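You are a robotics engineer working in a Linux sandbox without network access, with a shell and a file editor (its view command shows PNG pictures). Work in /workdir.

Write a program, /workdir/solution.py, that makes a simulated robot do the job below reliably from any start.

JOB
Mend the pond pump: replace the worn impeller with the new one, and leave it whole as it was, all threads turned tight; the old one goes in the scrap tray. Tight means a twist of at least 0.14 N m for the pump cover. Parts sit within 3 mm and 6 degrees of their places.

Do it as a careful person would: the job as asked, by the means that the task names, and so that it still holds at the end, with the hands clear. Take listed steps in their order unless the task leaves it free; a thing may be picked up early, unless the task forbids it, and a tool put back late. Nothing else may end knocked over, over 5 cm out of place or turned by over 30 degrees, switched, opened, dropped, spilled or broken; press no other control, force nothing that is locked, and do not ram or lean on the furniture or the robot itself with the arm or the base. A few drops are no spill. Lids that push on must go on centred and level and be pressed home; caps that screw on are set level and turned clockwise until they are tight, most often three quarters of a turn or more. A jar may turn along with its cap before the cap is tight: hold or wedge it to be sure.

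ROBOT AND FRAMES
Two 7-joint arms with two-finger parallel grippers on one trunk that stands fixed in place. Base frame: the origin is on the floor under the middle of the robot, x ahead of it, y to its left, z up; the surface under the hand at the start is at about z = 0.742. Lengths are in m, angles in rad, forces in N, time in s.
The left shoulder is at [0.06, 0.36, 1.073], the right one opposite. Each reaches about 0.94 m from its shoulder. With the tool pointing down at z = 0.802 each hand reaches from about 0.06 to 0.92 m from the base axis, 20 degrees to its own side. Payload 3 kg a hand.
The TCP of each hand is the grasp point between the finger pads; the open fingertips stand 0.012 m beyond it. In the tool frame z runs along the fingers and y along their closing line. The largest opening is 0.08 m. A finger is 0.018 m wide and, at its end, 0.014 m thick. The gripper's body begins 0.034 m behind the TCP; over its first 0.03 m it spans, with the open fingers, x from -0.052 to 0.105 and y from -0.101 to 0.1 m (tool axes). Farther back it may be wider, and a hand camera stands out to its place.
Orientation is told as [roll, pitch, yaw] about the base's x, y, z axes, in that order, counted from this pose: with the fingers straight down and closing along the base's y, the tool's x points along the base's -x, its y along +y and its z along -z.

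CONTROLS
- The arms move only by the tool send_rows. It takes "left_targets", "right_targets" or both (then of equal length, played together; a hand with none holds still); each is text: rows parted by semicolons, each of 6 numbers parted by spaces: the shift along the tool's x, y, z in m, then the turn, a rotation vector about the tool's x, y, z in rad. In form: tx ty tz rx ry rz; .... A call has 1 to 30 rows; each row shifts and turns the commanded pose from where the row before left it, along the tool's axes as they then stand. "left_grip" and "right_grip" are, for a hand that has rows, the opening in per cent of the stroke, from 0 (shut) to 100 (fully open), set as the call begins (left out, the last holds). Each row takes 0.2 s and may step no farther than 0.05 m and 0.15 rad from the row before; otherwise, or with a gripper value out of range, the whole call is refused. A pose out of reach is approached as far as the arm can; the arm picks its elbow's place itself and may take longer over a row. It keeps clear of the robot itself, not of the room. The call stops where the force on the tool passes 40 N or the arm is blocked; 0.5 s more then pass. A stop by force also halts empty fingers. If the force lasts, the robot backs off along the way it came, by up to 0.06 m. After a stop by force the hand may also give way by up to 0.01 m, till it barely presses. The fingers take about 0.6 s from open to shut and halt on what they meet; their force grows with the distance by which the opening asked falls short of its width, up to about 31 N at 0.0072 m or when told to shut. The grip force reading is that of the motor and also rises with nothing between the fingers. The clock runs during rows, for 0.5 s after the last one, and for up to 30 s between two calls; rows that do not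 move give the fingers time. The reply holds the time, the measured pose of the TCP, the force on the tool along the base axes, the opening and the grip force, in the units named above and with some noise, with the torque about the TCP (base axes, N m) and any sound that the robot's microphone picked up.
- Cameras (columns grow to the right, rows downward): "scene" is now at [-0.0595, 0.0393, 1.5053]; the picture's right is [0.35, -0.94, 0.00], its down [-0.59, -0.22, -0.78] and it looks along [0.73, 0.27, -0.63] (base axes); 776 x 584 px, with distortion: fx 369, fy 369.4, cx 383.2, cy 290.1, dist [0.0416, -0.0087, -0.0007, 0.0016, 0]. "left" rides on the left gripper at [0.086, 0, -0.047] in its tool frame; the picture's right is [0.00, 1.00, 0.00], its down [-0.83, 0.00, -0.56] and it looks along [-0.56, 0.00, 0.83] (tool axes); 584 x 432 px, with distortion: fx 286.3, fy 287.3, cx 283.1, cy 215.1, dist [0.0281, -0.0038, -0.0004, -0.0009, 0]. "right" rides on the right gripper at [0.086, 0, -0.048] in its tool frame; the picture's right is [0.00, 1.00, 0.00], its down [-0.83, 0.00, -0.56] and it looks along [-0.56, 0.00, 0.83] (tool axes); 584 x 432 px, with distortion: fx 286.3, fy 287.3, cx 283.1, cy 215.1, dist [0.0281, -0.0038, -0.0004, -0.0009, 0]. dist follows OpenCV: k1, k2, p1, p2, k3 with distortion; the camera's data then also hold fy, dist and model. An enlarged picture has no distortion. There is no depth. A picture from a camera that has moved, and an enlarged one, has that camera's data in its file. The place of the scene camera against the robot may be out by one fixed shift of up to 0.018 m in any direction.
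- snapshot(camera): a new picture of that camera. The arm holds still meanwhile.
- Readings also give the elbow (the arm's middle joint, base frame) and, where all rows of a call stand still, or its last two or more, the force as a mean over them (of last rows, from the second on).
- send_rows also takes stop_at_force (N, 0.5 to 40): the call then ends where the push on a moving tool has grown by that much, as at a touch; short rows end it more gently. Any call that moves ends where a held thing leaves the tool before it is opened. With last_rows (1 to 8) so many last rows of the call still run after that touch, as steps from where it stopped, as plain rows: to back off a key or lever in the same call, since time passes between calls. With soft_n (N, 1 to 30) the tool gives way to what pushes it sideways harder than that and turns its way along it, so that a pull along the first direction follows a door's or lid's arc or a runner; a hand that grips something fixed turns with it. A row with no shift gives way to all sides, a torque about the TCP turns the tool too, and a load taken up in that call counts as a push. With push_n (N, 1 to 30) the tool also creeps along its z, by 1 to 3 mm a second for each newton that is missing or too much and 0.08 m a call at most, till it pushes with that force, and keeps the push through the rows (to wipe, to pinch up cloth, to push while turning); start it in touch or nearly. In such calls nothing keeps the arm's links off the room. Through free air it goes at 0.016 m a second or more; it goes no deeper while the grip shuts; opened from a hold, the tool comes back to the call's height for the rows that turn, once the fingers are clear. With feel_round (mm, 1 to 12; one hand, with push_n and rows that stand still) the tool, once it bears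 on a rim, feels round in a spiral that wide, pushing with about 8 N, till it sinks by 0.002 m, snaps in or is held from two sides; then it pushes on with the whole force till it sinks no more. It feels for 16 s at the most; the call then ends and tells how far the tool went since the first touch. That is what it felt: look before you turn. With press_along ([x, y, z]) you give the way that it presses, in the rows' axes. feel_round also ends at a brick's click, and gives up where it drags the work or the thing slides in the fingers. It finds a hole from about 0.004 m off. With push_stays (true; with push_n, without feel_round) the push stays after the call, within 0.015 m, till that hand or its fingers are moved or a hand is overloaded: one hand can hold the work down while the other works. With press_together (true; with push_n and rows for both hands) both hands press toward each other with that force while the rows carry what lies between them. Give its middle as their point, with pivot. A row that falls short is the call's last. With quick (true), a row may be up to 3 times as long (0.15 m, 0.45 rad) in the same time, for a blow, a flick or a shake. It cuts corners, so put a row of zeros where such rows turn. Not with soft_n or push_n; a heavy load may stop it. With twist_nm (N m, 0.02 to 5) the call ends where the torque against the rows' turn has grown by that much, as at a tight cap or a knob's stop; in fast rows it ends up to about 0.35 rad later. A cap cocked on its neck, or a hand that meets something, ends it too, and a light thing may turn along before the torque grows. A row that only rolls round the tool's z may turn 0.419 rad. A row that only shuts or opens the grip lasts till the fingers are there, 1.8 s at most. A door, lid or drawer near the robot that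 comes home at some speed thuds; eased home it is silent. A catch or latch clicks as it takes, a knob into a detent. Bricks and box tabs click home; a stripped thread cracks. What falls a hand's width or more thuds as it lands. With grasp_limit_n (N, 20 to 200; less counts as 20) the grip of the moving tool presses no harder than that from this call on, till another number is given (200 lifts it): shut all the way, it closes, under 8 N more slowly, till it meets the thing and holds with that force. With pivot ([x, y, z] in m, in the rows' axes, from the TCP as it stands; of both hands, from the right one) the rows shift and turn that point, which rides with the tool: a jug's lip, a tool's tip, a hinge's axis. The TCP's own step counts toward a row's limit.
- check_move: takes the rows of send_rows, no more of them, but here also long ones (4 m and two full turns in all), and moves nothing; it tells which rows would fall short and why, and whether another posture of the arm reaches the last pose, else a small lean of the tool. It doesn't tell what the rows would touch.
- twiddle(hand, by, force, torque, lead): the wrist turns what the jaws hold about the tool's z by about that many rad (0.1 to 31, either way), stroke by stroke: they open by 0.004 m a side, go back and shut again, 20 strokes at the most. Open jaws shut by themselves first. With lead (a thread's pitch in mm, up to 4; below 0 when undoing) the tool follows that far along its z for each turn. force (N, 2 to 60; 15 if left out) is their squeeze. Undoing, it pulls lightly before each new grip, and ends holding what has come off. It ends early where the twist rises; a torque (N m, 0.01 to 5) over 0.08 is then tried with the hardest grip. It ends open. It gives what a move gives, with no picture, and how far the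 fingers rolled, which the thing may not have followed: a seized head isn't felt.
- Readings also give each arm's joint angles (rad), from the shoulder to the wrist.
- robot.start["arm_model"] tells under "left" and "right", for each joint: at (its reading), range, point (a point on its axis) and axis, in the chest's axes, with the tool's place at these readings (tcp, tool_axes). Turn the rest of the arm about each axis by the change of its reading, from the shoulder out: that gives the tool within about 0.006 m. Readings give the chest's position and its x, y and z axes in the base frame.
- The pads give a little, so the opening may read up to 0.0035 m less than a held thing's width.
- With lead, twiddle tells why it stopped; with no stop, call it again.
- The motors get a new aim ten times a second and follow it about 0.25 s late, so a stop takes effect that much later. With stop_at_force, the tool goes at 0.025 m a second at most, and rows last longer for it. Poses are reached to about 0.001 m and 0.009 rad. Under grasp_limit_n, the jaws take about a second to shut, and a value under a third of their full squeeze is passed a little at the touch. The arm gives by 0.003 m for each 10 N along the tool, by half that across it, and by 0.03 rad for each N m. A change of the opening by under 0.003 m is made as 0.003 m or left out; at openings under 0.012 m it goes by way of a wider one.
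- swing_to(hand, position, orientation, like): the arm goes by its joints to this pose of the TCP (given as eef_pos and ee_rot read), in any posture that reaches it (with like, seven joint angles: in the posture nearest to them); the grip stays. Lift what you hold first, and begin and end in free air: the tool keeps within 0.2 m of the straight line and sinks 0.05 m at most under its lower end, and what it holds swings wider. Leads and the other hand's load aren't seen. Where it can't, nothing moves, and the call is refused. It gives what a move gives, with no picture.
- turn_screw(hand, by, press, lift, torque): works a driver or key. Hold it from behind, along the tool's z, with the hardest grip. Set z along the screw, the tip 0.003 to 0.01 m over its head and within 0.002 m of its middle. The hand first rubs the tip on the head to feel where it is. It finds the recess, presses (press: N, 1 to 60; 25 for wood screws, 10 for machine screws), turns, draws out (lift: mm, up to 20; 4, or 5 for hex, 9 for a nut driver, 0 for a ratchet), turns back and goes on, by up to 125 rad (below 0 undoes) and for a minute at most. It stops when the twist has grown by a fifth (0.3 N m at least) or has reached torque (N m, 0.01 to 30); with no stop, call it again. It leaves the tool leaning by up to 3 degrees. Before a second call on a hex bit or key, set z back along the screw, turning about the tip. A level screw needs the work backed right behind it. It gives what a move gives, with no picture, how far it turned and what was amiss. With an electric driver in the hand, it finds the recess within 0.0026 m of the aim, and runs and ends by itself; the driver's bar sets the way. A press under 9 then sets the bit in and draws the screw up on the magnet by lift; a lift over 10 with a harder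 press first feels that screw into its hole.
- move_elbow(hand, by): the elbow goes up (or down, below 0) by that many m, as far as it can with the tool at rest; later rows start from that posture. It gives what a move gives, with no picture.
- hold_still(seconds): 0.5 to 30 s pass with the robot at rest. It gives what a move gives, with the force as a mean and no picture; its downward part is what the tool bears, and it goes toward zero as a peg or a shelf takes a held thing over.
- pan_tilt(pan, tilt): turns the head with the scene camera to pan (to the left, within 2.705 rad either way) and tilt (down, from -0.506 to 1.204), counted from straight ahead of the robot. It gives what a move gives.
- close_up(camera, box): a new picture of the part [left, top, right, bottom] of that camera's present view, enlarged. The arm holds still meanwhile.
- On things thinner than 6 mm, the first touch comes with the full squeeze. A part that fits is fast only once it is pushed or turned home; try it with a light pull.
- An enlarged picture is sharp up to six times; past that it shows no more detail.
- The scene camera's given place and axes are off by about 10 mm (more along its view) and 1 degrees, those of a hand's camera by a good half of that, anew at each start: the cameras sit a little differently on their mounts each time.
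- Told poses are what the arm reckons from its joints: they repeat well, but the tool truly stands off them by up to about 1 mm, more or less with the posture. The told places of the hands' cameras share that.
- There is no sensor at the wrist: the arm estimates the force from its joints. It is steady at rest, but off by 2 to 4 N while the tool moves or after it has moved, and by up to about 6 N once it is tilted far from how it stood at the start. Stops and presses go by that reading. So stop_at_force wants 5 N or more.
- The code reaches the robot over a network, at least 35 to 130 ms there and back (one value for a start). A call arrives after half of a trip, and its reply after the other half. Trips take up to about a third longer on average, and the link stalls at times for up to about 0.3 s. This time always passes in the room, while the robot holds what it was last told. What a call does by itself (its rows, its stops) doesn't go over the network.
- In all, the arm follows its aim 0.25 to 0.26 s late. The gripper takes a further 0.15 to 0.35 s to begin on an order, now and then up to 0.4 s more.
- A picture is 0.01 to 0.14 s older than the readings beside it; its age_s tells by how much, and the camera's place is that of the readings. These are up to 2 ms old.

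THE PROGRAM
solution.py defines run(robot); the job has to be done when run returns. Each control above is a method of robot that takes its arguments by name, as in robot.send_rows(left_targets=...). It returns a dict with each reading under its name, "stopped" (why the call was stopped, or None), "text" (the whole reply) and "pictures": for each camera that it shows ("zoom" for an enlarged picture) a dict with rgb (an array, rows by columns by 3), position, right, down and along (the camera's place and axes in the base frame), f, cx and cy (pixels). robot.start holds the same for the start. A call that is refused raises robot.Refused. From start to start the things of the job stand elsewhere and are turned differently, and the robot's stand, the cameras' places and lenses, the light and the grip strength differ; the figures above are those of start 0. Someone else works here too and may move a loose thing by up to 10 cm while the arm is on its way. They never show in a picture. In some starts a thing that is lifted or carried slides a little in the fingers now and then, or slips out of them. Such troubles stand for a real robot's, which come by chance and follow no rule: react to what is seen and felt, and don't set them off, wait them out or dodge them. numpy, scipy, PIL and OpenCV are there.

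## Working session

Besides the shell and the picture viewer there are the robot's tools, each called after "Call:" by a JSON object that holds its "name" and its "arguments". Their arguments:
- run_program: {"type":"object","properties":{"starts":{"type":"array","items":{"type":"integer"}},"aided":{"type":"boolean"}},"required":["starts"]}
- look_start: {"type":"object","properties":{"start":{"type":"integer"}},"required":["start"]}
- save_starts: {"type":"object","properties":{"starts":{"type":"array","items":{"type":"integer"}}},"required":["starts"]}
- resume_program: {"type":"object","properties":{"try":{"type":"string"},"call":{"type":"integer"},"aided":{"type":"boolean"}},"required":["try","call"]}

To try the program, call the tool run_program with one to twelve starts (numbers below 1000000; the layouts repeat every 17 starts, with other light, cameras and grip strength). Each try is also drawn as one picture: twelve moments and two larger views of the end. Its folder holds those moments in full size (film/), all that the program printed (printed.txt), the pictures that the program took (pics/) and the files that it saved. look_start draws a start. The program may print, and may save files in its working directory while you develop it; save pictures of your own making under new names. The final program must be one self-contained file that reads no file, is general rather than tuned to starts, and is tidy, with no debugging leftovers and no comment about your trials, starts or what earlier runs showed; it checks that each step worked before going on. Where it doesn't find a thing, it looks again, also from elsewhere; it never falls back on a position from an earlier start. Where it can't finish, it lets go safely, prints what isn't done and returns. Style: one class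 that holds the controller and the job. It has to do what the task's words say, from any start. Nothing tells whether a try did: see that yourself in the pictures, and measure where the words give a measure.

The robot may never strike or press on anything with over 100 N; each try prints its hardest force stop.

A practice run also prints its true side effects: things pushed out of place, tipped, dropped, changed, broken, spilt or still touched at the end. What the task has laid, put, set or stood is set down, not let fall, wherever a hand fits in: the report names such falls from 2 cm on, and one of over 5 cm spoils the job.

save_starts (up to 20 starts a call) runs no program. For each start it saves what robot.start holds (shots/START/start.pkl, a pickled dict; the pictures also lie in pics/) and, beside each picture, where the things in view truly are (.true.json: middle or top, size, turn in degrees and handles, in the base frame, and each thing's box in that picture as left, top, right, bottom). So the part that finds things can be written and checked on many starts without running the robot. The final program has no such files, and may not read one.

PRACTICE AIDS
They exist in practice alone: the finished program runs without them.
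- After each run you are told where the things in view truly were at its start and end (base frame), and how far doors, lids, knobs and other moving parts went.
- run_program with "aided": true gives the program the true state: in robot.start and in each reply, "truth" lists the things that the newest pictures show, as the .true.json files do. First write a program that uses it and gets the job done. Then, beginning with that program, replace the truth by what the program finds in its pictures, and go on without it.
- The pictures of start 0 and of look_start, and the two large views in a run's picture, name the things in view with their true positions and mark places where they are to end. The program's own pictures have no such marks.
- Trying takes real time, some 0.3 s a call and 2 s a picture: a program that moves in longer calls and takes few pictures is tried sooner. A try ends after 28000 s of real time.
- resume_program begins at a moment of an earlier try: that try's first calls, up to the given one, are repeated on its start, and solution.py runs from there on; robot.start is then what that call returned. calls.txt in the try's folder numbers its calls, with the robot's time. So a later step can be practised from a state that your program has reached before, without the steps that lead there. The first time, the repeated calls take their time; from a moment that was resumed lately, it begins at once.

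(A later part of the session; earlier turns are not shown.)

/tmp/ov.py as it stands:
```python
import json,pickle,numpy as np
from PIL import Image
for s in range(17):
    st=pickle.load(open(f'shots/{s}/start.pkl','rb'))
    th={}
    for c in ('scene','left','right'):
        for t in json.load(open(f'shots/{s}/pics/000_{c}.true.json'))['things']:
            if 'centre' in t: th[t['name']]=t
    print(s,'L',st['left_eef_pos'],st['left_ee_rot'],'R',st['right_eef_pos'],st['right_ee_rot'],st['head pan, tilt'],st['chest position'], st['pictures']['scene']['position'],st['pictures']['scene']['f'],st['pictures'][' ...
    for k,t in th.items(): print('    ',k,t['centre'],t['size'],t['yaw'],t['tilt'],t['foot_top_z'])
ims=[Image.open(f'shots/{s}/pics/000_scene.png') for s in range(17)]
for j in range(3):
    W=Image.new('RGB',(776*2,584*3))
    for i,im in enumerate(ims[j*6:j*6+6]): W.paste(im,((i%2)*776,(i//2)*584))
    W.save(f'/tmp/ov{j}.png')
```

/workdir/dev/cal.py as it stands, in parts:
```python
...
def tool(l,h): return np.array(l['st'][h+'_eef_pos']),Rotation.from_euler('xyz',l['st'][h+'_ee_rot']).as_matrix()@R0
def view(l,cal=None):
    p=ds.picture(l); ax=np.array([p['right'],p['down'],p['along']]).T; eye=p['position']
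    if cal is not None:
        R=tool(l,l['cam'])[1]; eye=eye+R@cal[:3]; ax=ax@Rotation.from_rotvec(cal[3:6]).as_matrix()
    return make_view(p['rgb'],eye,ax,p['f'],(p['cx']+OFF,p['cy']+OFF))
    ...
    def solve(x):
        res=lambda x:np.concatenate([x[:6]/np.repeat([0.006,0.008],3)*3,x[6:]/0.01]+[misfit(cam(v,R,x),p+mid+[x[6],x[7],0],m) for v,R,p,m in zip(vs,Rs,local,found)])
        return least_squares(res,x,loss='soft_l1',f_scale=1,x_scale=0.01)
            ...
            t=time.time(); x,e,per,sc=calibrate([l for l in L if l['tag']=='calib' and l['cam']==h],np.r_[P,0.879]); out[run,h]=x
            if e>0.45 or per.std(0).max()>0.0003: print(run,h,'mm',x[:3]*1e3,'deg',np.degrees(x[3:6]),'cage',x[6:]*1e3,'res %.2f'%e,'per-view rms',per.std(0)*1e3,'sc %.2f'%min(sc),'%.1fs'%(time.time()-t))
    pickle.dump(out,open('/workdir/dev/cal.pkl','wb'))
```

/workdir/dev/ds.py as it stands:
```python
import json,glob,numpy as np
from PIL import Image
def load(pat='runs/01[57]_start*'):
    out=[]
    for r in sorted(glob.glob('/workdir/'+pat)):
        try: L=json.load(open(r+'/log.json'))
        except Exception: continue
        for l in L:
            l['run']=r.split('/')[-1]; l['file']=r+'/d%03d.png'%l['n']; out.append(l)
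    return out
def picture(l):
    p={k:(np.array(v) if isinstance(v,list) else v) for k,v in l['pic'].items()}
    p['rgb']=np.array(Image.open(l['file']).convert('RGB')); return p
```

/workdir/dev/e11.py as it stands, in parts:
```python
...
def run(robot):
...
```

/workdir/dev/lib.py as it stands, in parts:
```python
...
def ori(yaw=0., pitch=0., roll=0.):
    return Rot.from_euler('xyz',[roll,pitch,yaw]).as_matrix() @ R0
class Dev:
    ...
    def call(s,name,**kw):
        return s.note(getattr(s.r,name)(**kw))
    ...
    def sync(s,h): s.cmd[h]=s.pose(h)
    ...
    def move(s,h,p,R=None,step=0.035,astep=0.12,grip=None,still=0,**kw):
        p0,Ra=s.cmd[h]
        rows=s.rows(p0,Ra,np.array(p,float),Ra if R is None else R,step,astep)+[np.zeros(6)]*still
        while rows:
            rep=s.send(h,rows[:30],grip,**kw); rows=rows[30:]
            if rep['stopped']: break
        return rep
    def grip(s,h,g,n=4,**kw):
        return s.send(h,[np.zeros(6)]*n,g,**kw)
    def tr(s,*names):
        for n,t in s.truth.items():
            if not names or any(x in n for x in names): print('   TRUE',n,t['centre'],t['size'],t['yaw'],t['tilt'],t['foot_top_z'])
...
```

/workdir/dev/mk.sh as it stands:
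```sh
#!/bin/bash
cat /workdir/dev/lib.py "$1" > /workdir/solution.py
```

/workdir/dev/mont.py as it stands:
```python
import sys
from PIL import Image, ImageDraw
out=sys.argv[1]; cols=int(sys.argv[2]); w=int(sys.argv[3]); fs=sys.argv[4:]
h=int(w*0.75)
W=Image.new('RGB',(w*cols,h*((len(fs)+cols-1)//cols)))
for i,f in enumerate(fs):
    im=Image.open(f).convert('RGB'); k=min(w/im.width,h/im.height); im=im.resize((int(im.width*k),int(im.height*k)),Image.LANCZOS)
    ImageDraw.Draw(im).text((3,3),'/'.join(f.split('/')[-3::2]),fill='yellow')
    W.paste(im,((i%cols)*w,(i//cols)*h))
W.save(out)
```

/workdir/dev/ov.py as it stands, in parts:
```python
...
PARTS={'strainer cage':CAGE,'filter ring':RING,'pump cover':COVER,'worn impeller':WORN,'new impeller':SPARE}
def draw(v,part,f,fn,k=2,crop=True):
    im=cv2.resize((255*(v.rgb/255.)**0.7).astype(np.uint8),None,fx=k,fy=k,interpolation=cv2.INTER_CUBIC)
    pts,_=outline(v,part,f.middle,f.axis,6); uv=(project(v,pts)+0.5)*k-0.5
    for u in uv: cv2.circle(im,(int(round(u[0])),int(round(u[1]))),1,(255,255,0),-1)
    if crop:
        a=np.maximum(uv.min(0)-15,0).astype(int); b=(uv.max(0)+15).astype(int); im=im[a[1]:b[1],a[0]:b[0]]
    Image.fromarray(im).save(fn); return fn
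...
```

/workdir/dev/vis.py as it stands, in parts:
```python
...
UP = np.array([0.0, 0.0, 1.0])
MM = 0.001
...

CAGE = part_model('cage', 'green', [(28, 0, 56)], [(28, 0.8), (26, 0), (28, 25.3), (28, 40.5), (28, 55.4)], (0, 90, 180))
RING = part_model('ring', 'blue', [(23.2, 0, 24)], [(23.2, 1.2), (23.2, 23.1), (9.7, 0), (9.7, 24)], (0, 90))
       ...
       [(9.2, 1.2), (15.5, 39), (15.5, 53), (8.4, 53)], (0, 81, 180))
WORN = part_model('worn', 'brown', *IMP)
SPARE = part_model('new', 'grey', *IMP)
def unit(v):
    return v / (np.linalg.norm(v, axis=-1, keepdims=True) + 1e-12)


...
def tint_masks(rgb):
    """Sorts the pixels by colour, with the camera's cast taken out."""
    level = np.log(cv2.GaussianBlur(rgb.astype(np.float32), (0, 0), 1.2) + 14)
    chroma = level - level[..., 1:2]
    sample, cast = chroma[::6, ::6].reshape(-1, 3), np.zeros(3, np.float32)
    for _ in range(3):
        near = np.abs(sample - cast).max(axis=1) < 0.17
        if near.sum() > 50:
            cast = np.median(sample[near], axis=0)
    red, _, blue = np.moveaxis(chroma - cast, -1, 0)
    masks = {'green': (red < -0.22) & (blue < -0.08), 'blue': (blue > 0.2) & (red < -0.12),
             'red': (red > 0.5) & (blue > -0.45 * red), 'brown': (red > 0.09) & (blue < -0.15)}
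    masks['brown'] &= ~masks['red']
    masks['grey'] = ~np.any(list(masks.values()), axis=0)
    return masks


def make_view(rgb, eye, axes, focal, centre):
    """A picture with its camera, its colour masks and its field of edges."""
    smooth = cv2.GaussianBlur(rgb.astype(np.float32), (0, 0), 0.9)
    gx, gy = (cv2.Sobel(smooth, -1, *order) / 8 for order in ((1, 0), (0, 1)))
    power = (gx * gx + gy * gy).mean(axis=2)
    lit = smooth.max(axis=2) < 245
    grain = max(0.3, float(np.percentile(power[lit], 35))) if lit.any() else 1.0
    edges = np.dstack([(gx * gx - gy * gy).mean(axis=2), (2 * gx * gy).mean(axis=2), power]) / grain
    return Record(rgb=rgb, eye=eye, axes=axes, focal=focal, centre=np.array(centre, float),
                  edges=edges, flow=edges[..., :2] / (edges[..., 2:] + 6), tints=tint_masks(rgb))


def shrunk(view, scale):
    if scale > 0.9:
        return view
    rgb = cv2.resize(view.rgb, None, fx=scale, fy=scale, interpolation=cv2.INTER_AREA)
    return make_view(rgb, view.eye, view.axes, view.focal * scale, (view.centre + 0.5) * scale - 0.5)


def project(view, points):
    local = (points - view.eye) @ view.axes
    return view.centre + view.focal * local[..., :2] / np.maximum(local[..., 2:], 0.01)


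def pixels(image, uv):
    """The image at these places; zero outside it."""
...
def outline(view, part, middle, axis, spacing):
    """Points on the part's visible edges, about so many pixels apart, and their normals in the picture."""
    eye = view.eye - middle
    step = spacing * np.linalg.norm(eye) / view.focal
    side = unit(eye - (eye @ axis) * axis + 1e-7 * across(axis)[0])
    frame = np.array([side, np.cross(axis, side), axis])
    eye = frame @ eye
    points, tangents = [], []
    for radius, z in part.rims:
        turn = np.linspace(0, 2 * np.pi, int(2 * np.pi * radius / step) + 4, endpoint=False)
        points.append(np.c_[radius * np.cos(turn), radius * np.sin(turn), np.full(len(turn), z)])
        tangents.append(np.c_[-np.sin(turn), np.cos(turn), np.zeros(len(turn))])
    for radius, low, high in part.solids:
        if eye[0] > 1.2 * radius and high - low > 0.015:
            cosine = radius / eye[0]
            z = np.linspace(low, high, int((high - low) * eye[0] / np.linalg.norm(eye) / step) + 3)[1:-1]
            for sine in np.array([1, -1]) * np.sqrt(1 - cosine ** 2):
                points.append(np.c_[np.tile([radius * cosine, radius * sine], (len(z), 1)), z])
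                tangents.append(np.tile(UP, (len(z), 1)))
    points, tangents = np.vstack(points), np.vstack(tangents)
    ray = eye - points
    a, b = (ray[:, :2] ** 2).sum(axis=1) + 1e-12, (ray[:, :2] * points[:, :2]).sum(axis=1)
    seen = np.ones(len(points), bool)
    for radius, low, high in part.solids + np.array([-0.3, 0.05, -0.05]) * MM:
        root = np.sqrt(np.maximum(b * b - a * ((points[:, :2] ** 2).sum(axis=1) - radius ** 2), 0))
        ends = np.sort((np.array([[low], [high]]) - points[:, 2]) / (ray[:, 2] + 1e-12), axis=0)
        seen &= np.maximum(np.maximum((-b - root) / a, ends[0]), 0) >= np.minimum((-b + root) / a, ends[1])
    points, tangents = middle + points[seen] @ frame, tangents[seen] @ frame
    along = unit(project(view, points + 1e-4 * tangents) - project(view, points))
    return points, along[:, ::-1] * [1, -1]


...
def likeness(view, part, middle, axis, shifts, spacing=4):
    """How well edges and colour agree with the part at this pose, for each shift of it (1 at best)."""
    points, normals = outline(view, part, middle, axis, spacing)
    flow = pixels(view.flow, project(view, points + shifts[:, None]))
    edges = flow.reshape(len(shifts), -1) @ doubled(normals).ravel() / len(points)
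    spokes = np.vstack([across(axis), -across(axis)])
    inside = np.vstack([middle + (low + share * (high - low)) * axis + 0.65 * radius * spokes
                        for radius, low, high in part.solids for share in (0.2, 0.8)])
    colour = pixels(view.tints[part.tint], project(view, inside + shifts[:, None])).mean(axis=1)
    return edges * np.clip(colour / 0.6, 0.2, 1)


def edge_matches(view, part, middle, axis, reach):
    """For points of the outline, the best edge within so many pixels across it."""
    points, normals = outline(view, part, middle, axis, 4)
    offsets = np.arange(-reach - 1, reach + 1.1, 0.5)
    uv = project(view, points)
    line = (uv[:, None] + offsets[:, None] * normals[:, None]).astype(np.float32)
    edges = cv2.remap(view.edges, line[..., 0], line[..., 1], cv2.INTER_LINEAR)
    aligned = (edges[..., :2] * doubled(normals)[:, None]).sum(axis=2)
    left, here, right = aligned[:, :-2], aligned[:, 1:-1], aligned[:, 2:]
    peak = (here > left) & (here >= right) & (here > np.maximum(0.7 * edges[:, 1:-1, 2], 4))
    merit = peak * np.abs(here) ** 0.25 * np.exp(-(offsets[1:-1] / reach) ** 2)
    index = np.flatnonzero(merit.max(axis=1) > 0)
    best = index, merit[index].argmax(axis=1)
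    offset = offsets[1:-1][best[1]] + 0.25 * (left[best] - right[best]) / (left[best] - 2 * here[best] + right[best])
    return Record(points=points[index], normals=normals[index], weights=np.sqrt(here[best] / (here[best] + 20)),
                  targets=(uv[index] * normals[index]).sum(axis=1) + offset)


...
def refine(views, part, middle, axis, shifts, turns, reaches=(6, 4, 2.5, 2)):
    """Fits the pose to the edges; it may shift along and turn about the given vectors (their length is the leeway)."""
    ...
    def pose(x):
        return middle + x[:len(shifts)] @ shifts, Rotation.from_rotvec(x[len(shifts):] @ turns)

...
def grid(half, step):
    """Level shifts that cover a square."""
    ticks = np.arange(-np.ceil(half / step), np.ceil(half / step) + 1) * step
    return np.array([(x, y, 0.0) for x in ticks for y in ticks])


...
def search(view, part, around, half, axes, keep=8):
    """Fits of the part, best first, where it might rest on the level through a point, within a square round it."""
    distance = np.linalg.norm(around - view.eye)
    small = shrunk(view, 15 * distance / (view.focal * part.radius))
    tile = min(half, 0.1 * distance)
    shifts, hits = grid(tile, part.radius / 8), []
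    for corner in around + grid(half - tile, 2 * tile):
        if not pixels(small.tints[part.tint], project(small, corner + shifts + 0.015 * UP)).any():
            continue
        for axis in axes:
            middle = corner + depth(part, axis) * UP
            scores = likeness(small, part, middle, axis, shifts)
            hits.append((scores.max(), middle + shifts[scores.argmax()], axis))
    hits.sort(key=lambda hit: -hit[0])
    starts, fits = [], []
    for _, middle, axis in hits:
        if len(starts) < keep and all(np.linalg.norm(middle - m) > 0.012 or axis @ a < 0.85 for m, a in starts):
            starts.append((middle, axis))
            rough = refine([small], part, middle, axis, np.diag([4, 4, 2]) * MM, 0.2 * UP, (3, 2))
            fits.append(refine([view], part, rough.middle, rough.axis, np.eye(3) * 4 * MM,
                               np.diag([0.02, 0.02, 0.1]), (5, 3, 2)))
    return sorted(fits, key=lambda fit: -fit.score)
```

```bash
cd /workdir; pkill -f t_search; python3 - <<'EOF'
s=open('dev/vis.py').read()
s=s.replace("[(28, 0.8), (26, 0), (28, 25.3), (28, 40.5), (28, 55.4)], (0, 90, 180))","[(28, 0.7), (28, 55.3)], (0, 90))")
s=s.replace("""    colour = pixels(view.tints[part.tint], project(view, inside + shifts[:, None])).mean(axis=1)
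    return edges * np.clip(colour / 0.6, 0.2, 1)
""","""    inside = project(view, inside + shifts[:, None])
    scores = edges * np.clip(pixels(view.tints[part.tint], inside).mean(axis=1) / 0.6, 0.2, 1)
    if part is SPARE:
        light = pixels(view.light, inside)
        rotor, head = np.sort(light[:, :8])[:, :3].mean(axis=1), np.sort(light[:, 8:])[:, -6:].mean(axis=1)
        scores *= np.clip((head - rotor) / 0.9, 0.3, 1)
    return scores
""")
s=s.replace("""edges=edges, flow=edges[..., :2] / (edges[..., 2:] + 6), tints=tint_masks(rgb))""","""edges=edges, flow=edges[..., :2] / (edges[..., 2:] + 6), tints=tint_masks(rgb),
                  light=np.log(smooth.mean(axis=2) + 14))""")
s=s.replace("""        if not pixels(small.tints[part.tint], project(small, corner + shifts + 0.015 * UP)).any():
            continue
""","""        if not pixels(busy, project(small, corner + shifts + 0.02 * UP)).any():
            continue
""")
s=s.replace("""    shifts, hits = grid(tile""","""    busy = small.tints[part.tint] & (cv2.blur(np.float32(small.edges[..., 2] > 25), (25, 25)) > 0.12)
    shifts, hits = grid(tile""")
s=s.replace("""    return sorted(fits, key=lambda fit: -fit.score)
""","""    return sorted(fits, key=lambda fit: -fit.score)


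def cage_axis(view, middle, axis):
    \"\"\"The axis, pointed to the cage's closed end: the slots are in that half of its wall.\"\"\"
    side = unit(np.cross(np.cross(axis, view.eye - middle), axis))
    wall = np.array([middle + CAGE.radius * (np.cos(turn) * side + np.sin(turn) * np.cross(axis, side))
                     for turn in np.linspace(-0.8, 0.8, 40)])
    reach = np.linspace(0.007, 0.020, 12)[:, None, None] * axis
    upper, lower = (np.log1p(pixels(view.edges[..., 2], project(view, wall + sign * reach))).mean() for sign in (1, -1))
    return axis if upper > lower else -axis


def fit_between_fingers(view, part, tcp, tool, middle, axis, squash=1.0):
    \"\"\"Where a part lies between the jaws, from where it should lie: it may have slid and swung.\"\"\"
    x, y, z = tool.T
    stretch = np.eye(3) + (squash - 1) * np.outer(y, y)

    def rounded(v):
        return Record(**{**vars(v), 'eye': tcp + np.linalg.solve(stretch, v.eye - tcp), 'axes': stretch @ v.axes})

    small = rounded(shrunk(view, 30 * np.linalg.norm(middle - view.eye) / (view.focal * part.radius)))
    shifts = np.array([a * x + b * z + c * y for a in np.arange(-12, 12.1) for b in np.arange(-8, 26, 1.0) for c in (0,)]) * MM
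    hits = []
    for angle in np.radians(np.arange(-42, 43, 7)):
        swung = Rotation.from_rotvec(angle * y).apply(axis)
        scores = likeness(small, part, middle, swung, shifts)
        hits.append((scores.max(), middle + shifts[scores.argmax()], swung))
    starts = [(middle, axis)] + [hit[1:] for hit in sorted(hits, key=lambda hit: -hit[0])[:3]]
    fits = [refine([rounded(view)], part, place, swung, tool.T * [[3 * MM], [1 * MM], [3 * MM]],
                   tool.T * [[0.01], [0.03], [0.01]]) for place, swung in starts]
    return max(fits, key=lambda fit: fit.score + 0.04 * (fit is fits[0]))
""")
open('dev/vis.py','w').write(s)
s=open('dev/cal.py').read().replace("if e>0.45 or","if e>0.55 or")
open('dev/cal.py','w').write(s)
EOF
python3 dev/cal.py
cat > dev/t_hand.py <<'EOF'
from ov import *
D=ds.load(); C=pickle.load(open('/workdir/dev/cal.pkl','rb'))
G={'strainer cage':0.035,'filter ring':0.017,'pump cover':0.019,'worn impeller':0.051,'new impeller':0.051}
out={}; fs=[]
for l in D:
    kind=l['tag'].split()[0]
    if kind not in('around','lifted','carried','over','inserted'): continue
    name=l['tag'].split(' ',1)[1]; part=PARTS[name]; tr=l['known'][name]; t=np.array(tr['centre']); h=l['cam']; p,R=tool(l,h); c=C[l['run'],h]
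    v=view(l,c); gap=l['st'][h+'_finger_gap']; gone=np.linalg.norm(t-p)>0.05
    f=fit_between_fingers(v,part,p,R,p+R[:,2]*(G[name]-part.height/2),-R[:,2],min(1,(gap+0.0005)/0.0464) if part is RING else 1)
    e=(f.middle-t-np.r_[c[6:],0])*1e3; tl=np.degrees(np.arccos(f.axis[2]))-tr['tilt']
    if gone: print('gone',l['run'],l['tag'],'%.2f'%f.score); continue
    out.setdefault((name,kind),[]).append(np.r_[e,tl,f.score])
    if np.abs(e).max()>2 or abs(tl)>3 or f.score<0.3: print(l['run'],l['n'],l['tag'],e,'%.1f %.2f'%(tl,f.score),gap); fs.append(draw(v,part,f,'/tmp/o%d.png'%len(fs)))
for k,v in sorted(out.items()): v=np.array(v); print(k,len(v),v.mean(0),v.std(0),'min %.2f'%v[:,4].min())
subprocess.run(['python3','/workdir/dev/mont.py','/tmp/m1.png','4','440']+fs[:12])
EOF
time python3 dev/t_hand.py
```

```text
017_start9 left mm [-2.58  0.94 -3.84] deg [-0.03  0.06  0.  ] cage [0.6  0.72] res 0.37 per-view rms [0.09 0.1  0.3 ] sc 0.79 0.7s
015_start4 28 carried worn impeller [ 10.88  -1.52 -21.57] 28.4 0.32 0.0303
015_start5 26 around worn impeller [-6.75  1.57 -5.37] 30.3 0.44 0.052
015_start5 28 carried worn impeller [ -0.4    0.42 -13.65] 32.4 0.35 0.0304
015_start5 33 over new impeller [  4.96   1.05 -11.87] 30.4 0.69 0.03
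015_start5 38 around pump cover [0.01 0.19 0.12] 3.5 0.44 0.068
gone 015_start5 lifted pump cover 0.16
gone 015_start5 over pump cover 0.26
gone 015_start5 inserted pump cover 0.29
017_start1 28 carried worn impeller [  1.29   0.01 -12.67] 27.2 0.38 0.0304
017_start1 47 lifted filter ring [ 1.01  2.82 -0.02] 1.3 0.71 0.0396
017_start1 48 over filter ring [ 0.95  3.41 -0.49] 1.2 0.71 0.0396
017_start1 50 inserted filter ring [-2.31  0.32 -0.92] 0.9 0.67 0.0447
017_start10 50 inserted filter ring [-1.92  0.07  4.44] 7.8 0.59 0.0447
017_start11 26 around worn impeller [ 0.58 -0.08 -0.11] 0.5 0.30 0.052
017_start11 28 carried worn impeller [  2.87   0.14 -13.34] 29.4 0.34 0.0302
017_start11 35 inserted new impeller [10.66  0.29 -0.08] 22.5 0.56 0.0302
017_start11 39 around pump cover [-1.12  0.04  1.26] 0.8 0.30 0.0682
017_start11 50 inserted filter ring [-3.36 -1.44  2.81] 1.7 0.70 0.0418
017_start12 20 carried filter ring [ 10.86  -0.48 -14.62] 12.4 0.46 0.045
017_start12 26 around worn impeller [ 0.24 -0.19 -0.19] 0.5 0.29 0.052
017_start12 28 carried worn impeller [ 0.78 -0.03  0.77] 0.4 0.09 0.0303
017_start12 40 lifted pump cover [-0.27 -0.08  0.16] 3.8 0.50 0.0469
017_start12 47 lifted filter ring [-1.92  0.19  3.33] 3.9 0.54 0.0399
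017_start12 48 over filter ring [-4.02  0.75  5.41] 4.7 0.54 0.0391
017_start13 26 around worn impeller [ 13.69   0.94 -17.21] 20.8 0.29 0.0522
017_start14 19 lifted filter ring [-0.89  0.53  2.24] 2.4 0.59 0.0461
017_start14 22 around pump cover [-0.65 -0.17 -0.23] 3.7 0.53 0.0682
017_start14 28 carried worn impeller [ 0.15  0.39 -0.24] 0.3 0.22 0.0302
017_start14 42 inserted pump cover [-0.61  0.06 -0.34] 3.4 0.54 0.0469
017_start15 19 lifted filter ring [ 0.94  0.26 -1.75] 7.7 0.47 0.0458
017_start15 20 carried filter ring [  9.11  -0.4  -12.33] 11.2 0.49 0.0458
017_start15 24 carried pump cover [-0.22  0.43 -0.15] 3.3 0.52 0.0476
017_start15 26 around worn impeller [ 0.32 -0.02 -0.46] 0.3 0.28 0.0516
017_start15 28 carried worn impeller [  4.03   0.57 -16.86] 32.9 0.19 0.0302
017_start16 22 around pump cover [ 0.26 -0.64 -0.73] 3.1 0.53 0.0676
017_start16 28 carried worn impeller [  7.87  -0.01 -17.61] 32.6 0.45 0.0303
017_start16 54 around strainer cage [ 5.74 -1.06 -7.96] 6.0 0.57 0.08
gone 017_start8 lifted filter ring 0.06
gone 017_start8 over filter ring 0.10
gone 017_start8 inserted filter ring 0.09
017_start9 26 around worn impeller [ 0.46 -0.01 -0.12] 0.7 0.24 0.0525
017_start9 27 lifted worn impeller [ 2.87  0.44 -7.91] 25.3 0.53 0.0302
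017_start9 28 carried worn impeller [0.08 0.5  0.63] 0.5 0.21 0.0302
017_start9 34 over new impeller [ 1.62  0.48 -7.03] 24.7 0.64 0.03
017_start9 35 inserted new impeller [ 2.52  0.35 -7.75] 25.7 0.51 0.03
017_start9 50 inserted filter ring [-3.   -0.44  8.86] 4.3 0.55 0.0418
('filter ring', 'around') 25 [-0.6   0.04  0.3   0.54  0.69] [0.34 0.25 0.36 0.39 0.08] min 0.51
('filter ring', 'carried') 13 [ 1.42  0.2  -1.48  2.99  0.6 ] [3.69 0.36 5.15 3.79 0.07] min 0.46
('filter ring', 'inserted') 9 [-1.24  0.08  1.72  1.78  0.66] [1.41 0.73 3.01 2.48 0.05] min 0.55
('filter ring', 'lifted') 22 [0.1  0.15 0.59 2.19 0.63] [0.81 0.68 1.13 1.39 0.06] min 0.47
('filter ring', 'over') 9 [0.36 0.32 0.43 1.52 0.66] [1.6  1.17 1.8  1.22 0.05] min 0.54
('new impeller', 'around') 11 [ 0.3  -0.04 -0.06  0.46  0.72] [0.31 0.31 0.16 0.12 0.05] min 0.62
('new impeller', 'inserted') 11 [ 1.6   0.19 -0.79  4.33  0.51] [2.96 0.36 2.21 9.35 0.03] min 0.43
('new impeller', 'lifted') 11 [0.37 0.05 0.24 0.32 0.68] [0.31 0.33 0.31 0.34 0.04] min 0.59
('new impeller', 'over') 11 [ 0.75  0.28 -1.38  5.09  0.63] [ 1.44  0.39  3.96 10.67  0.04] min 0.53
('pump cover', 'around') 24 [-0.34 -0.02  0.23  1.18  0.5 ] [0.48 0.25 0.51 1.06 0.08] min 0.30
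('pump cover', 'carried') 13 [-0.32  0.03  0.16  1.39  0.5 ] [0.35 0.47 0.35 0.89 0.05] min 0.41
('pump cover', 'inserted') 10 [-0.51  0.04 -0.01  0.91  0.59] [0.25 0.15 0.23 0.84 0.05] min 0.51
('pump cover', 'lifted') 23 [-0.01 -0.03  0.35  1.3   0.53] [0.37 0.37 0.36 1.07 0.05] min 0.45
('pump cover', 'over') 10 [-0.5   0.3   0.07  0.54  0.54] [0.54 0.33 0.32 0.61 0.04] min 0.47
('strainer cage', 'around') 24 [ 0.22 -0.13 -0.25  0.46  0.77] [1.19 0.32 1.64 1.2  0.09] min 0.57
('strainer cage', 'carried') 14 [ 0.16  0.11 -0.07  0.33  0.75] [0.43 0.3  0.47 0.34 0.11] min 0.45
('strainer cage', 'inserted') 9 [-0.05  0.02 -0.11  0.6   0.71] [0.36 0.21 0.6  0.65 0.09] min 0.58
('strainer cage', 'lifted') 23 [ 0.06  0.06 -0.06  0.34  0.78] [0.37 0.42 0.41 0.39 0.08] min 0.56
('strainer cage', 'over') 9 [-0.03 -0.17 -0.06  0.4   0.76] [0.44 0.13 0.42 0.48 0.06] min 0.64
('worn impeller', 'around') 13 [ 0.91  0.16 -1.88  4.36  0.35] [4.16 0.49 4.64 9.24 0.07] min 0.24
('worn impeller', 'carried') 12 [ 2.36  0.   -7.82 15.46  0.34] [ 3.43  0.61  8.43 15.13  0.14] min 0.09
('worn impeller', 'lifted') 13 [ 0.51  0.08 -0.34  2.07  0.51] [0.75 0.34 2.21 6.71 0.06] min 0.39
real	1m13.730s
user	1m13.085s
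sys	0m0.504s
```

View /tmp/m1.png

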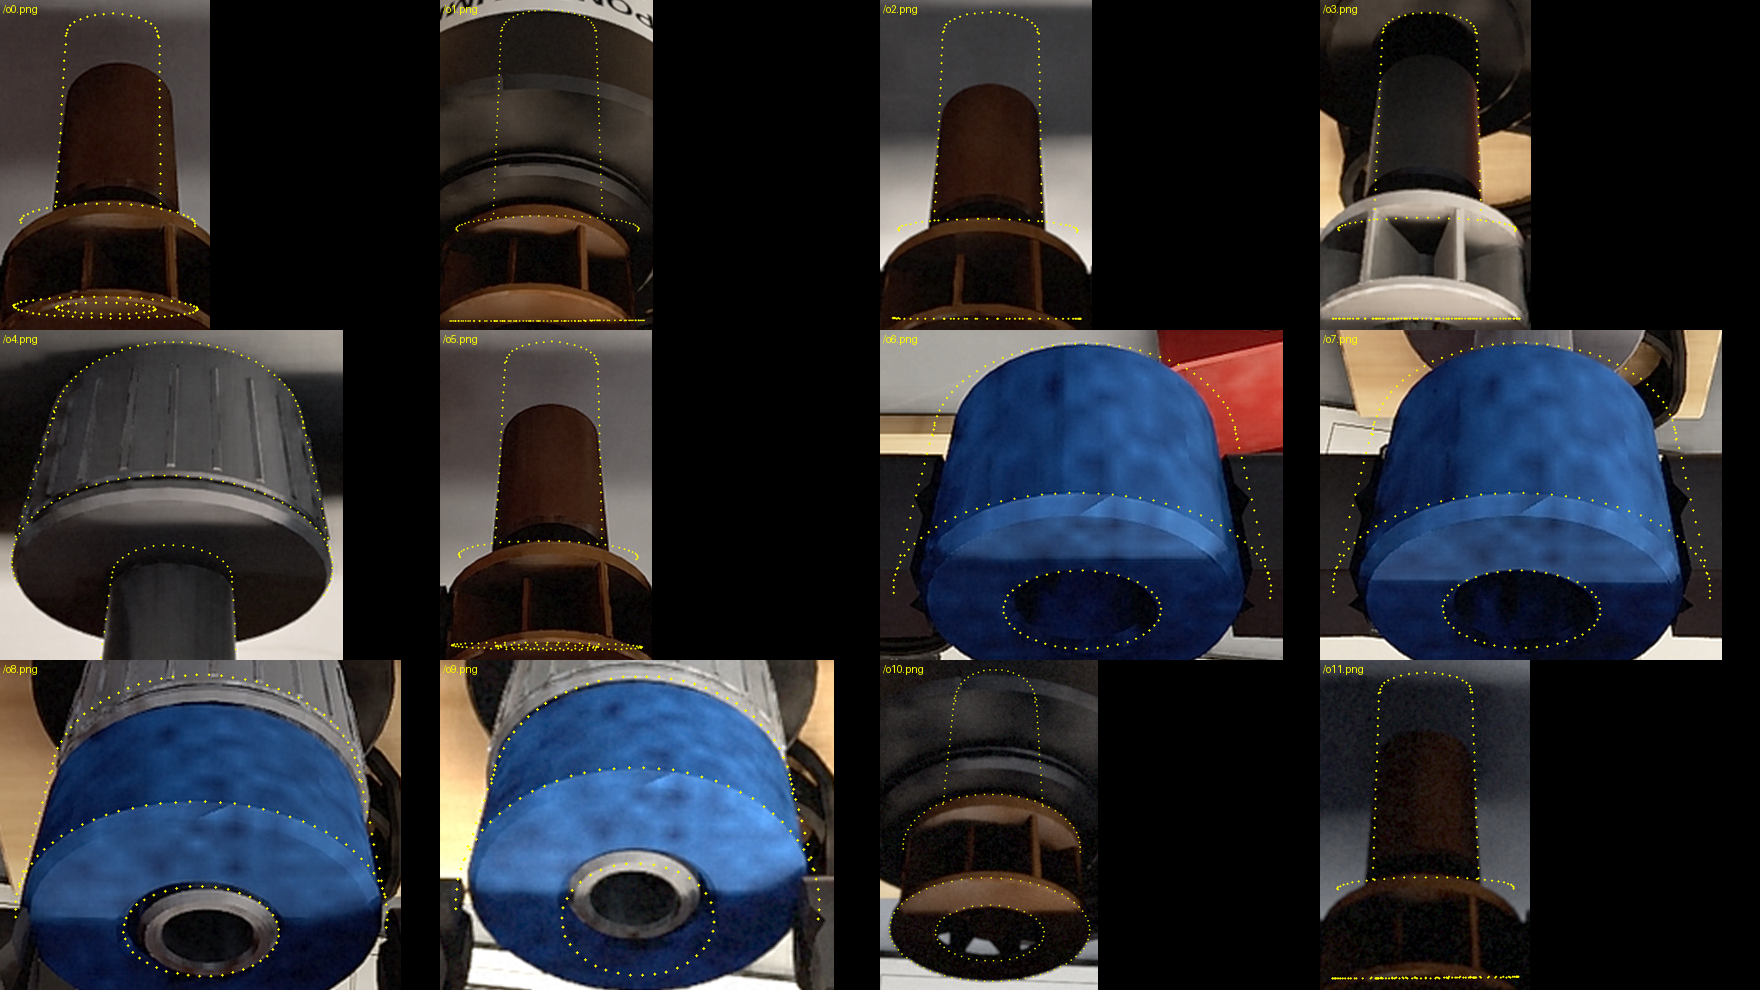

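```bash
cd /workdir; python3 - <<'EOF'
s=open('dev/vis.py').read()
s=s.replace("step = spacing * np.linalg.norm(eye) / view.focal","step = 0.6 * spacing * np.linalg.norm(eye) / view.focal")
s=s.replace("""    for radius, low, high in part.solids + np.array([-0.3, 0.05, -0.05]) * MM:
""","""    for radius, low, high in part.solids:
        chamfer = 0.05 * min(high - low, 0.025)
        radius, low, high = radius - 0.3 * MM, low + chamfer, high - chamfer
""")
s=s.replace("""    along = unit(project(view, points + 1e-4 * tangents) - project(view, points))
    return points, along[:, ::-1] * [1, -1]
""","""    uv = project(view, points)
    even = np.unique(np.rint(uv / spacing) @ [1, 10000], return_index=True)[1]
    along = unit(project(view, points[even] + 1e-4 * tangents[even]) - uv[even])
    return points[even], along[:, ::-1] * [1, -1]
""")
s=s.replace("""             'red': (red > 0.5) & (blue > -0.45 * red), 'brown': (red > 0.09) & (blue < -0.15)}
    masks['brown'] &= ~masks['red']
""","""             'red': (red > 0.5) & (blue > -0.45 * red), 'warm': (red > 0.05) & (red - blue > 0.3)}
""").replace("'worn', 'brown'","'worn', 'warm'")
s=s.replace("np.arange(-42, 43, 7)","np.arange(-30, 31, 6)")
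s=s.replace("hits.append((scores.max(), middle + shifts[scores.argmax()], swung))","scores -= 0.2 * abs(angle) + 4 * np.linalg.norm(shifts, axis=1)\n        hits.append((scores.max(), middle + shifts[scores.argmax()], swung))")
s=s.replace("    return max(fits, key=lambda fit: fit.score + 0.04 * (fit is fits[0]))","    return max(fits, key=lambda fit: fit.score - 0.2 * np.linalg.norm(fit.axis - axis) - 4 * np.linalg.norm(fit.middle - middle))")
open('dev/vis.py','w').write(s)
s=open('dev/t_hand.py').read()
s=s.replace("if np.abs(e).max()>2 or abs(tl)>3 or f.score<0.3:","if np.abs(e).max()>2 or abs(tl)>4 or f.score<0.3:").replace("'over','inserted')","'over')")
open('dev/t_hand.py','w').write(s)
EOF
python3 dev/cal.py;  (python3 dev/t_search.py hand > /tmp/hand.txt &); time python3 dev/t_hand.py
```

```text
017_start1 left mm [ 0.44 -0.61 -0.3 ] deg [ 0.09  0.62 -0.  ] cage [-0.1   0.09] res 0.51 per-view rms [0.24 0.26 0.4 ] sc 0.75 0.8s
017_start10 left mm [11.33 -1.71 -6.46] deg [-0.08  0.04  0.  ] cage [0.65 1.16] res 0.39 per-view rms [0.15 0.14 0.32] sc 0.78 0.7s
017_start12 left mm [-7.46 -4.82  4.16] deg [-0.21 -0.05 -0.02] cage [ 0.54 -0.97] res 0.41 per-view rms [0.16 0.11 0.3 ] sc 0.82 0.6s
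017_start13 left mm [  8.52  -0.38 -10.84] deg [-0.67 -0.64 -0.18] cage [-0.24  0.16] res 0.35 per-view rms [0.11 0.17 0.31] sc 0.85 0.6s
017_start14 left mm [ -1.72  -0.72 -11.04] deg [0.19 0.29 0.03] cage [-0.57  0.26] res 0.35 per-view rms [0.14 0.15 0.33] sc 0.80 0.6s
017_start15 left mm [ 3.45 -3.16  4.64] deg [ 0.03 -0.05  0.02] cage [-1.14 -0.36] res 0.46 per-view rms [0.17 0.19 0.35] sc 0.72 0.6s
017_start16 left mm [ 1.94  1.5  -4.41] deg [-0.73 -0.25 -0.08] cage [-0.45 -0.88] res 0.40 per-view rms [0.15 0.11 0.3 ] sc 0.77 0.5s
017_start6 left mm [-0.98  1.55 -9.55] deg [-1.17  0.2   0.18] cage [ 0.07 -0.19] res 0.38 per-view rms [0.13 0.08 0.34] sc 0.81 0.5s
017_start8 right mm [ 7.49 -0.4  -5.13] deg [ 0.36 -0.45 -0.11] cage [ 0.71 -0.  ] res 0.36 per-view rms [0.13 0.13 0.31] sc 0.61 0.5s
017_start9 left mm [-2.72  0.95 -3.72] deg [-0.    0.06  0.  ] cage [0.59 0.77] res 0.45 per-view rms [0.09 0.18 0.47] sc 0.79 0.5s
gone 015_start5 lifted pump cover 0.28
gone 015_start5 over pump cover 0.27
017_start1 47 lifted filter ring [ 1.09  2.83 -0.14] 1.5 0.70 0.0396
017_start1 48 over filter ring [ 1.02  3.43 -0.57] 1.5 0.70 0.0396
017_start12 28 carried worn impeller [ 2.52 -0.25 -0.22] 2.7 0.16 0.0303
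017_start12 48 over filter ring [-2.98  0.69  1.73] -0.5 0.55 0.0391
017_start15 28 carried worn impeller [0.71 0.56 0.46] 0.3 0.28 0.0302
017_start16 54 around strainer cage [ 5.65 -1.13 -8.02] 5.9 0.49 0.08
gone 017_start8 lifted filter ring 0.09
gone 017_start8 over filter ring 0.01
017_start9 16 carried strainer cage [ 4.57  0.57 -5.1 ] 2.0 0.41 0.0561
017_start9 34 over new impeller [ 3.06  0.29 -0.81] 2.6 0.49 0.03
('filter ring', 'around') 25 [-0.36  0.08  0.48  1.1   0.72] [0.47 0.26 0.25 0.29 0.07] min 0.47
('filter ring', 'carried') 13 [0.2  0.28 0.28 0.91 0.65] [0.35 0.29 0.27 0.88 0.07] min 0.46
('filter ring', 'lifted') 22 [0.5  0.16 0.05 1.36 0.66] [0.44 0.68 0.38 0.57 0.07] min 0.47
('filter ring', 'over') 9 [0.48 0.31 0.03 1.21 0.66] [1.27 1.17 0.68 0.78 0.06] min 0.55
('new impeller', 'around') 11 [ 0.41 -0.02 -0.27  0.47  0.74] [0.28 0.3  0.13 0.11 0.04] min 0.63
('new impeller', 'lifted') 11 [0.46 0.07 0.04 0.32 0.7 ] [0.29 0.34 0.33 0.35 0.04] min 0.63
('new impeller', 'over') 11 [0.53 0.26 0.1  0.44 0.64] [0.87 0.3  0.44 0.83 0.06] min 0.49
('pump cover', 'around') 24 [-0.32 -0.    0.03  0.93  0.5 ] [0.41 0.21 0.48 0.71 0.07] min 0.32
('pump cover', 'carried') 13 [-0.18  0.05 -0.07  0.95  0.5 ] [0.29 0.46 0.31 0.36 0.06] min 0.37
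('pump cover', 'lifted') 23 [ 0.03 -0.05  0.05  1.21  0.52] [0.32 0.35 0.38 1.12 0.06] min 0.37
('pump cover', 'over') 10 [-0.39  0.31 -0.15  0.55  0.51] [0.46 0.32 0.27 0.56 0.05] min 0.41
('strainer cage', 'around') 24 [ 0.34 -0.11 -0.45  0.43  0.6 ] [1.14 0.33 1.6  1.16 0.07] min 0.44
('strainer cage', 'carried') 14 [ 0.56  0.14 -0.57  0.43  0.58] [1.22 0.34 1.33 0.53 0.07] min 0.41
('strainer cage', 'lifted') 23 [ 0.16  0.07 -0.19  0.25  0.6 ] [0.43 0.42 0.31 0.2  0.07] min 0.40
('strainer cage', 'over') 9 [ 0.07 -0.15 -0.21  0.3   0.58] [0.53 0.14 0.47 0.36 0.06] min 0.48
('worn impeller', 'around') 13 [ 0.56 -0.01 -0.39  0.51  0.44] [0.19 0.1  0.13 0.15 0.1 ] min 0.30
('worn impeller', 'carried') 12 [0.58 0.17 0.05 0.5  0.47] [0.77 0.42 0.29 0.74 0.17] min 0.16
('worn impeller', 'lifted') 13 [0.4  0.11 0.08 0.13 0.61] [0.34 0.34 0.25 0.43 0.04] min 0.53
real	0m59.623s
user	0m58.821s
sys	0m0.527s
```

View /tmp/m1.png

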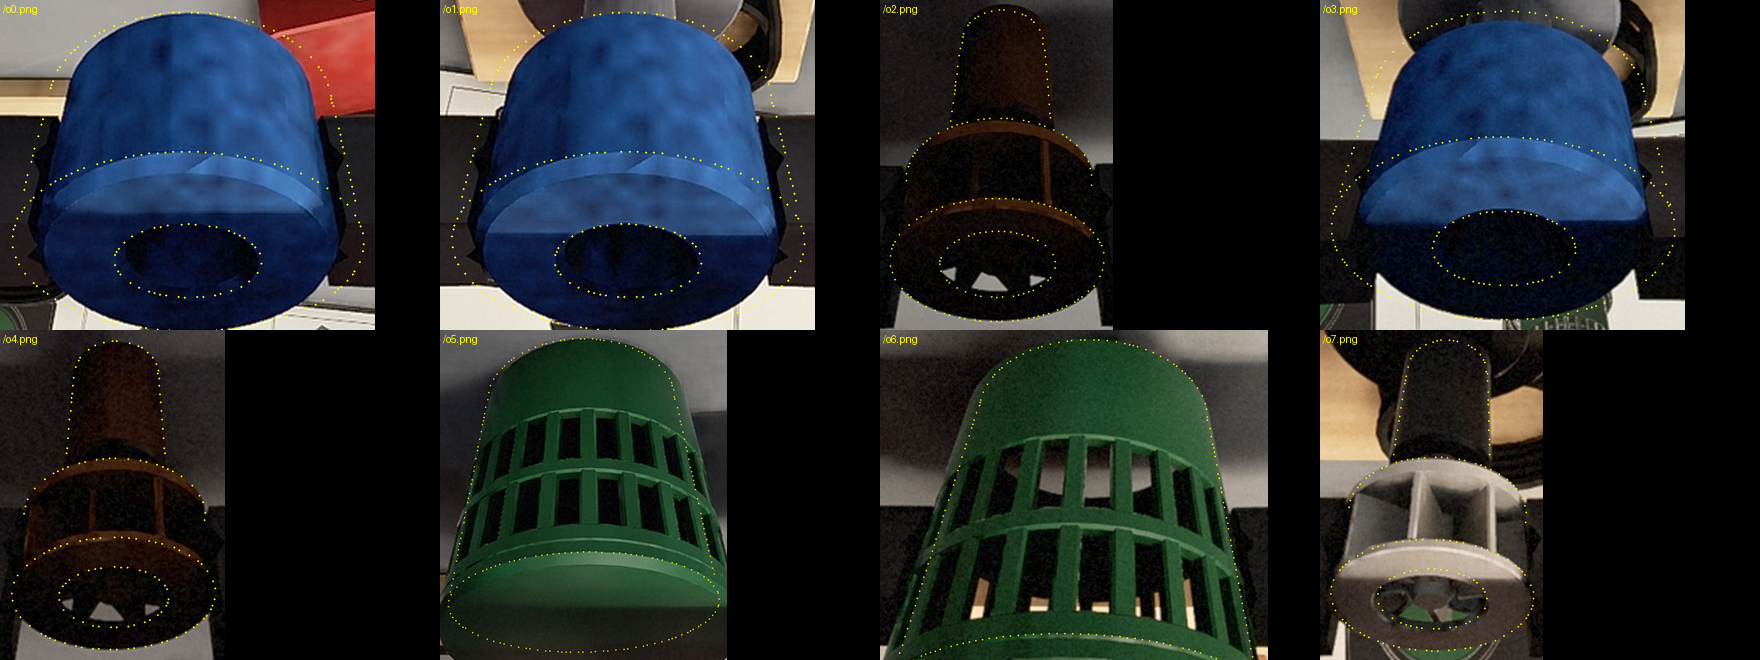

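```bash
sleep 45; awk '{print}' /tmp/hand.txt | python3 -c "
import sys,re
for l in sys.stdin:
    m=re.findall(r'(-?\d\.\d\d) d([\d.]+) t(\d+)',l)
    if not m or float(m[0][1])>2.5 or float(m[0][0])<0.6 or len(m)>1 and float(m[0][0])-float(m[1][0])<0.2: print(l.strip())
"; wc -l /tmp/hand.txt
```

```text
start11 hover pump cover 0 0.54 d1.6 t0 | 0.48 d116.6 t94 | 0.37 d121.5 t121 | 0.37 d138.1 t97 2.1s
start13 lost worn impeller 0 0.36 d132.8 t81 | 0.35 d160.8 t81 | 0.31 d1.2 t2 | 0.30 d158.0 t75 0.7s
start15 hover new impeller 81 0.62 d0.4 t81 | 0.49 d91.2 t86 | 0.38 d14.7 t77 | 0.36 d13.6 t83 1.3s
49 /tmp/hand.txt
```

```bash
cd /workdir; awk '$2>288 && $2<297' runs/017_start7/calls.txt | tr '\n' ';'; cat > dev/e13.py <<'EOF'
def run(robot):
    d=Dev(robot); h='right'; P=np.array([0.67,-0.05]); S=np.array([0.571,0.13])
    def mv(p,R=None,**kw):
        d.sync(h); kw.setdefault('still',1); return d.move(h,np.array(p,float),R,**kw)
    def ring(tag):
        rep=d.call('snapshot',camera=h); t=d.truth['filter ring']; p,R=d.pose(h)
        print(tag,t['centre'],t['tilt'],np.round(R.T@(np.array(t['centre'])-p)*1e3,1),d.st[h+'_finger_gap'],d.st[h+'_grip_force']); return np.array(t['centre'])
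    for g,off in ((52,0),(53,1),(54,1),(55,1.5),(54,2)):
        mv(np.r_[d.pose(h)[0][:2],0.92],grip=85); mv(np.r_[S,0.92],ori()); c=ring('-- %d'%g); mv(np.r_[c[:2],0.80]); mv(np.r_[c[:2],0.759],step=0.015)
        d.grip(h,g,grasp_limit_n=20); r=mv(np.r_[c[:2],0.91],step=0.02); 
        if r['stopped']: print(r['stopped']); continue
        mv(np.r_[P,0.91]); mv(np.r_[P+[off*1e-3,0],0.895],step=0.01); ring('over')
        r=mv(np.r_[P+[off*1e-3,0],0.8675],step=0.004); print(r['stopped'],d.st[h+'_ft_force']); ring('down'); d.grip(h,85); ring('open')
        mv(np.r_[P,0.867]); d.grip(h,g); ring('regrip'); mv(np.r_[P,0.91],step=0.008); ring('up'); mv(np.r_[S,0.91]); mv(np.r_[S,0.78]); mv(np.r_[S,0.759],step=0.005); d.grip(h,85)
    mv(np.r_[S,0.9])
    for rows in ('0 0 -0.1 0 0 0','-0.5 0 0 0 0 0','0 0 0 0 0 3.5','0 0 0 0 0 -1.0; 0 0 0 0 1.1 0'):
        r=robot.check_move(right_targets=rows); print(list(r.keys()),r['text'][:400])
EOF
bash dev/mk.sh dev/e13.py
```

```text
140 289.3 s send_rows;141 289.3 s close_up;142 290.5 s send_rows;143 292.6 s send_rows;144 294.1 s send_rows;145 294.2 s close_up;146 294.4 s close_up;147 296.4 s send_rows;148 296.4 s close_up;
```

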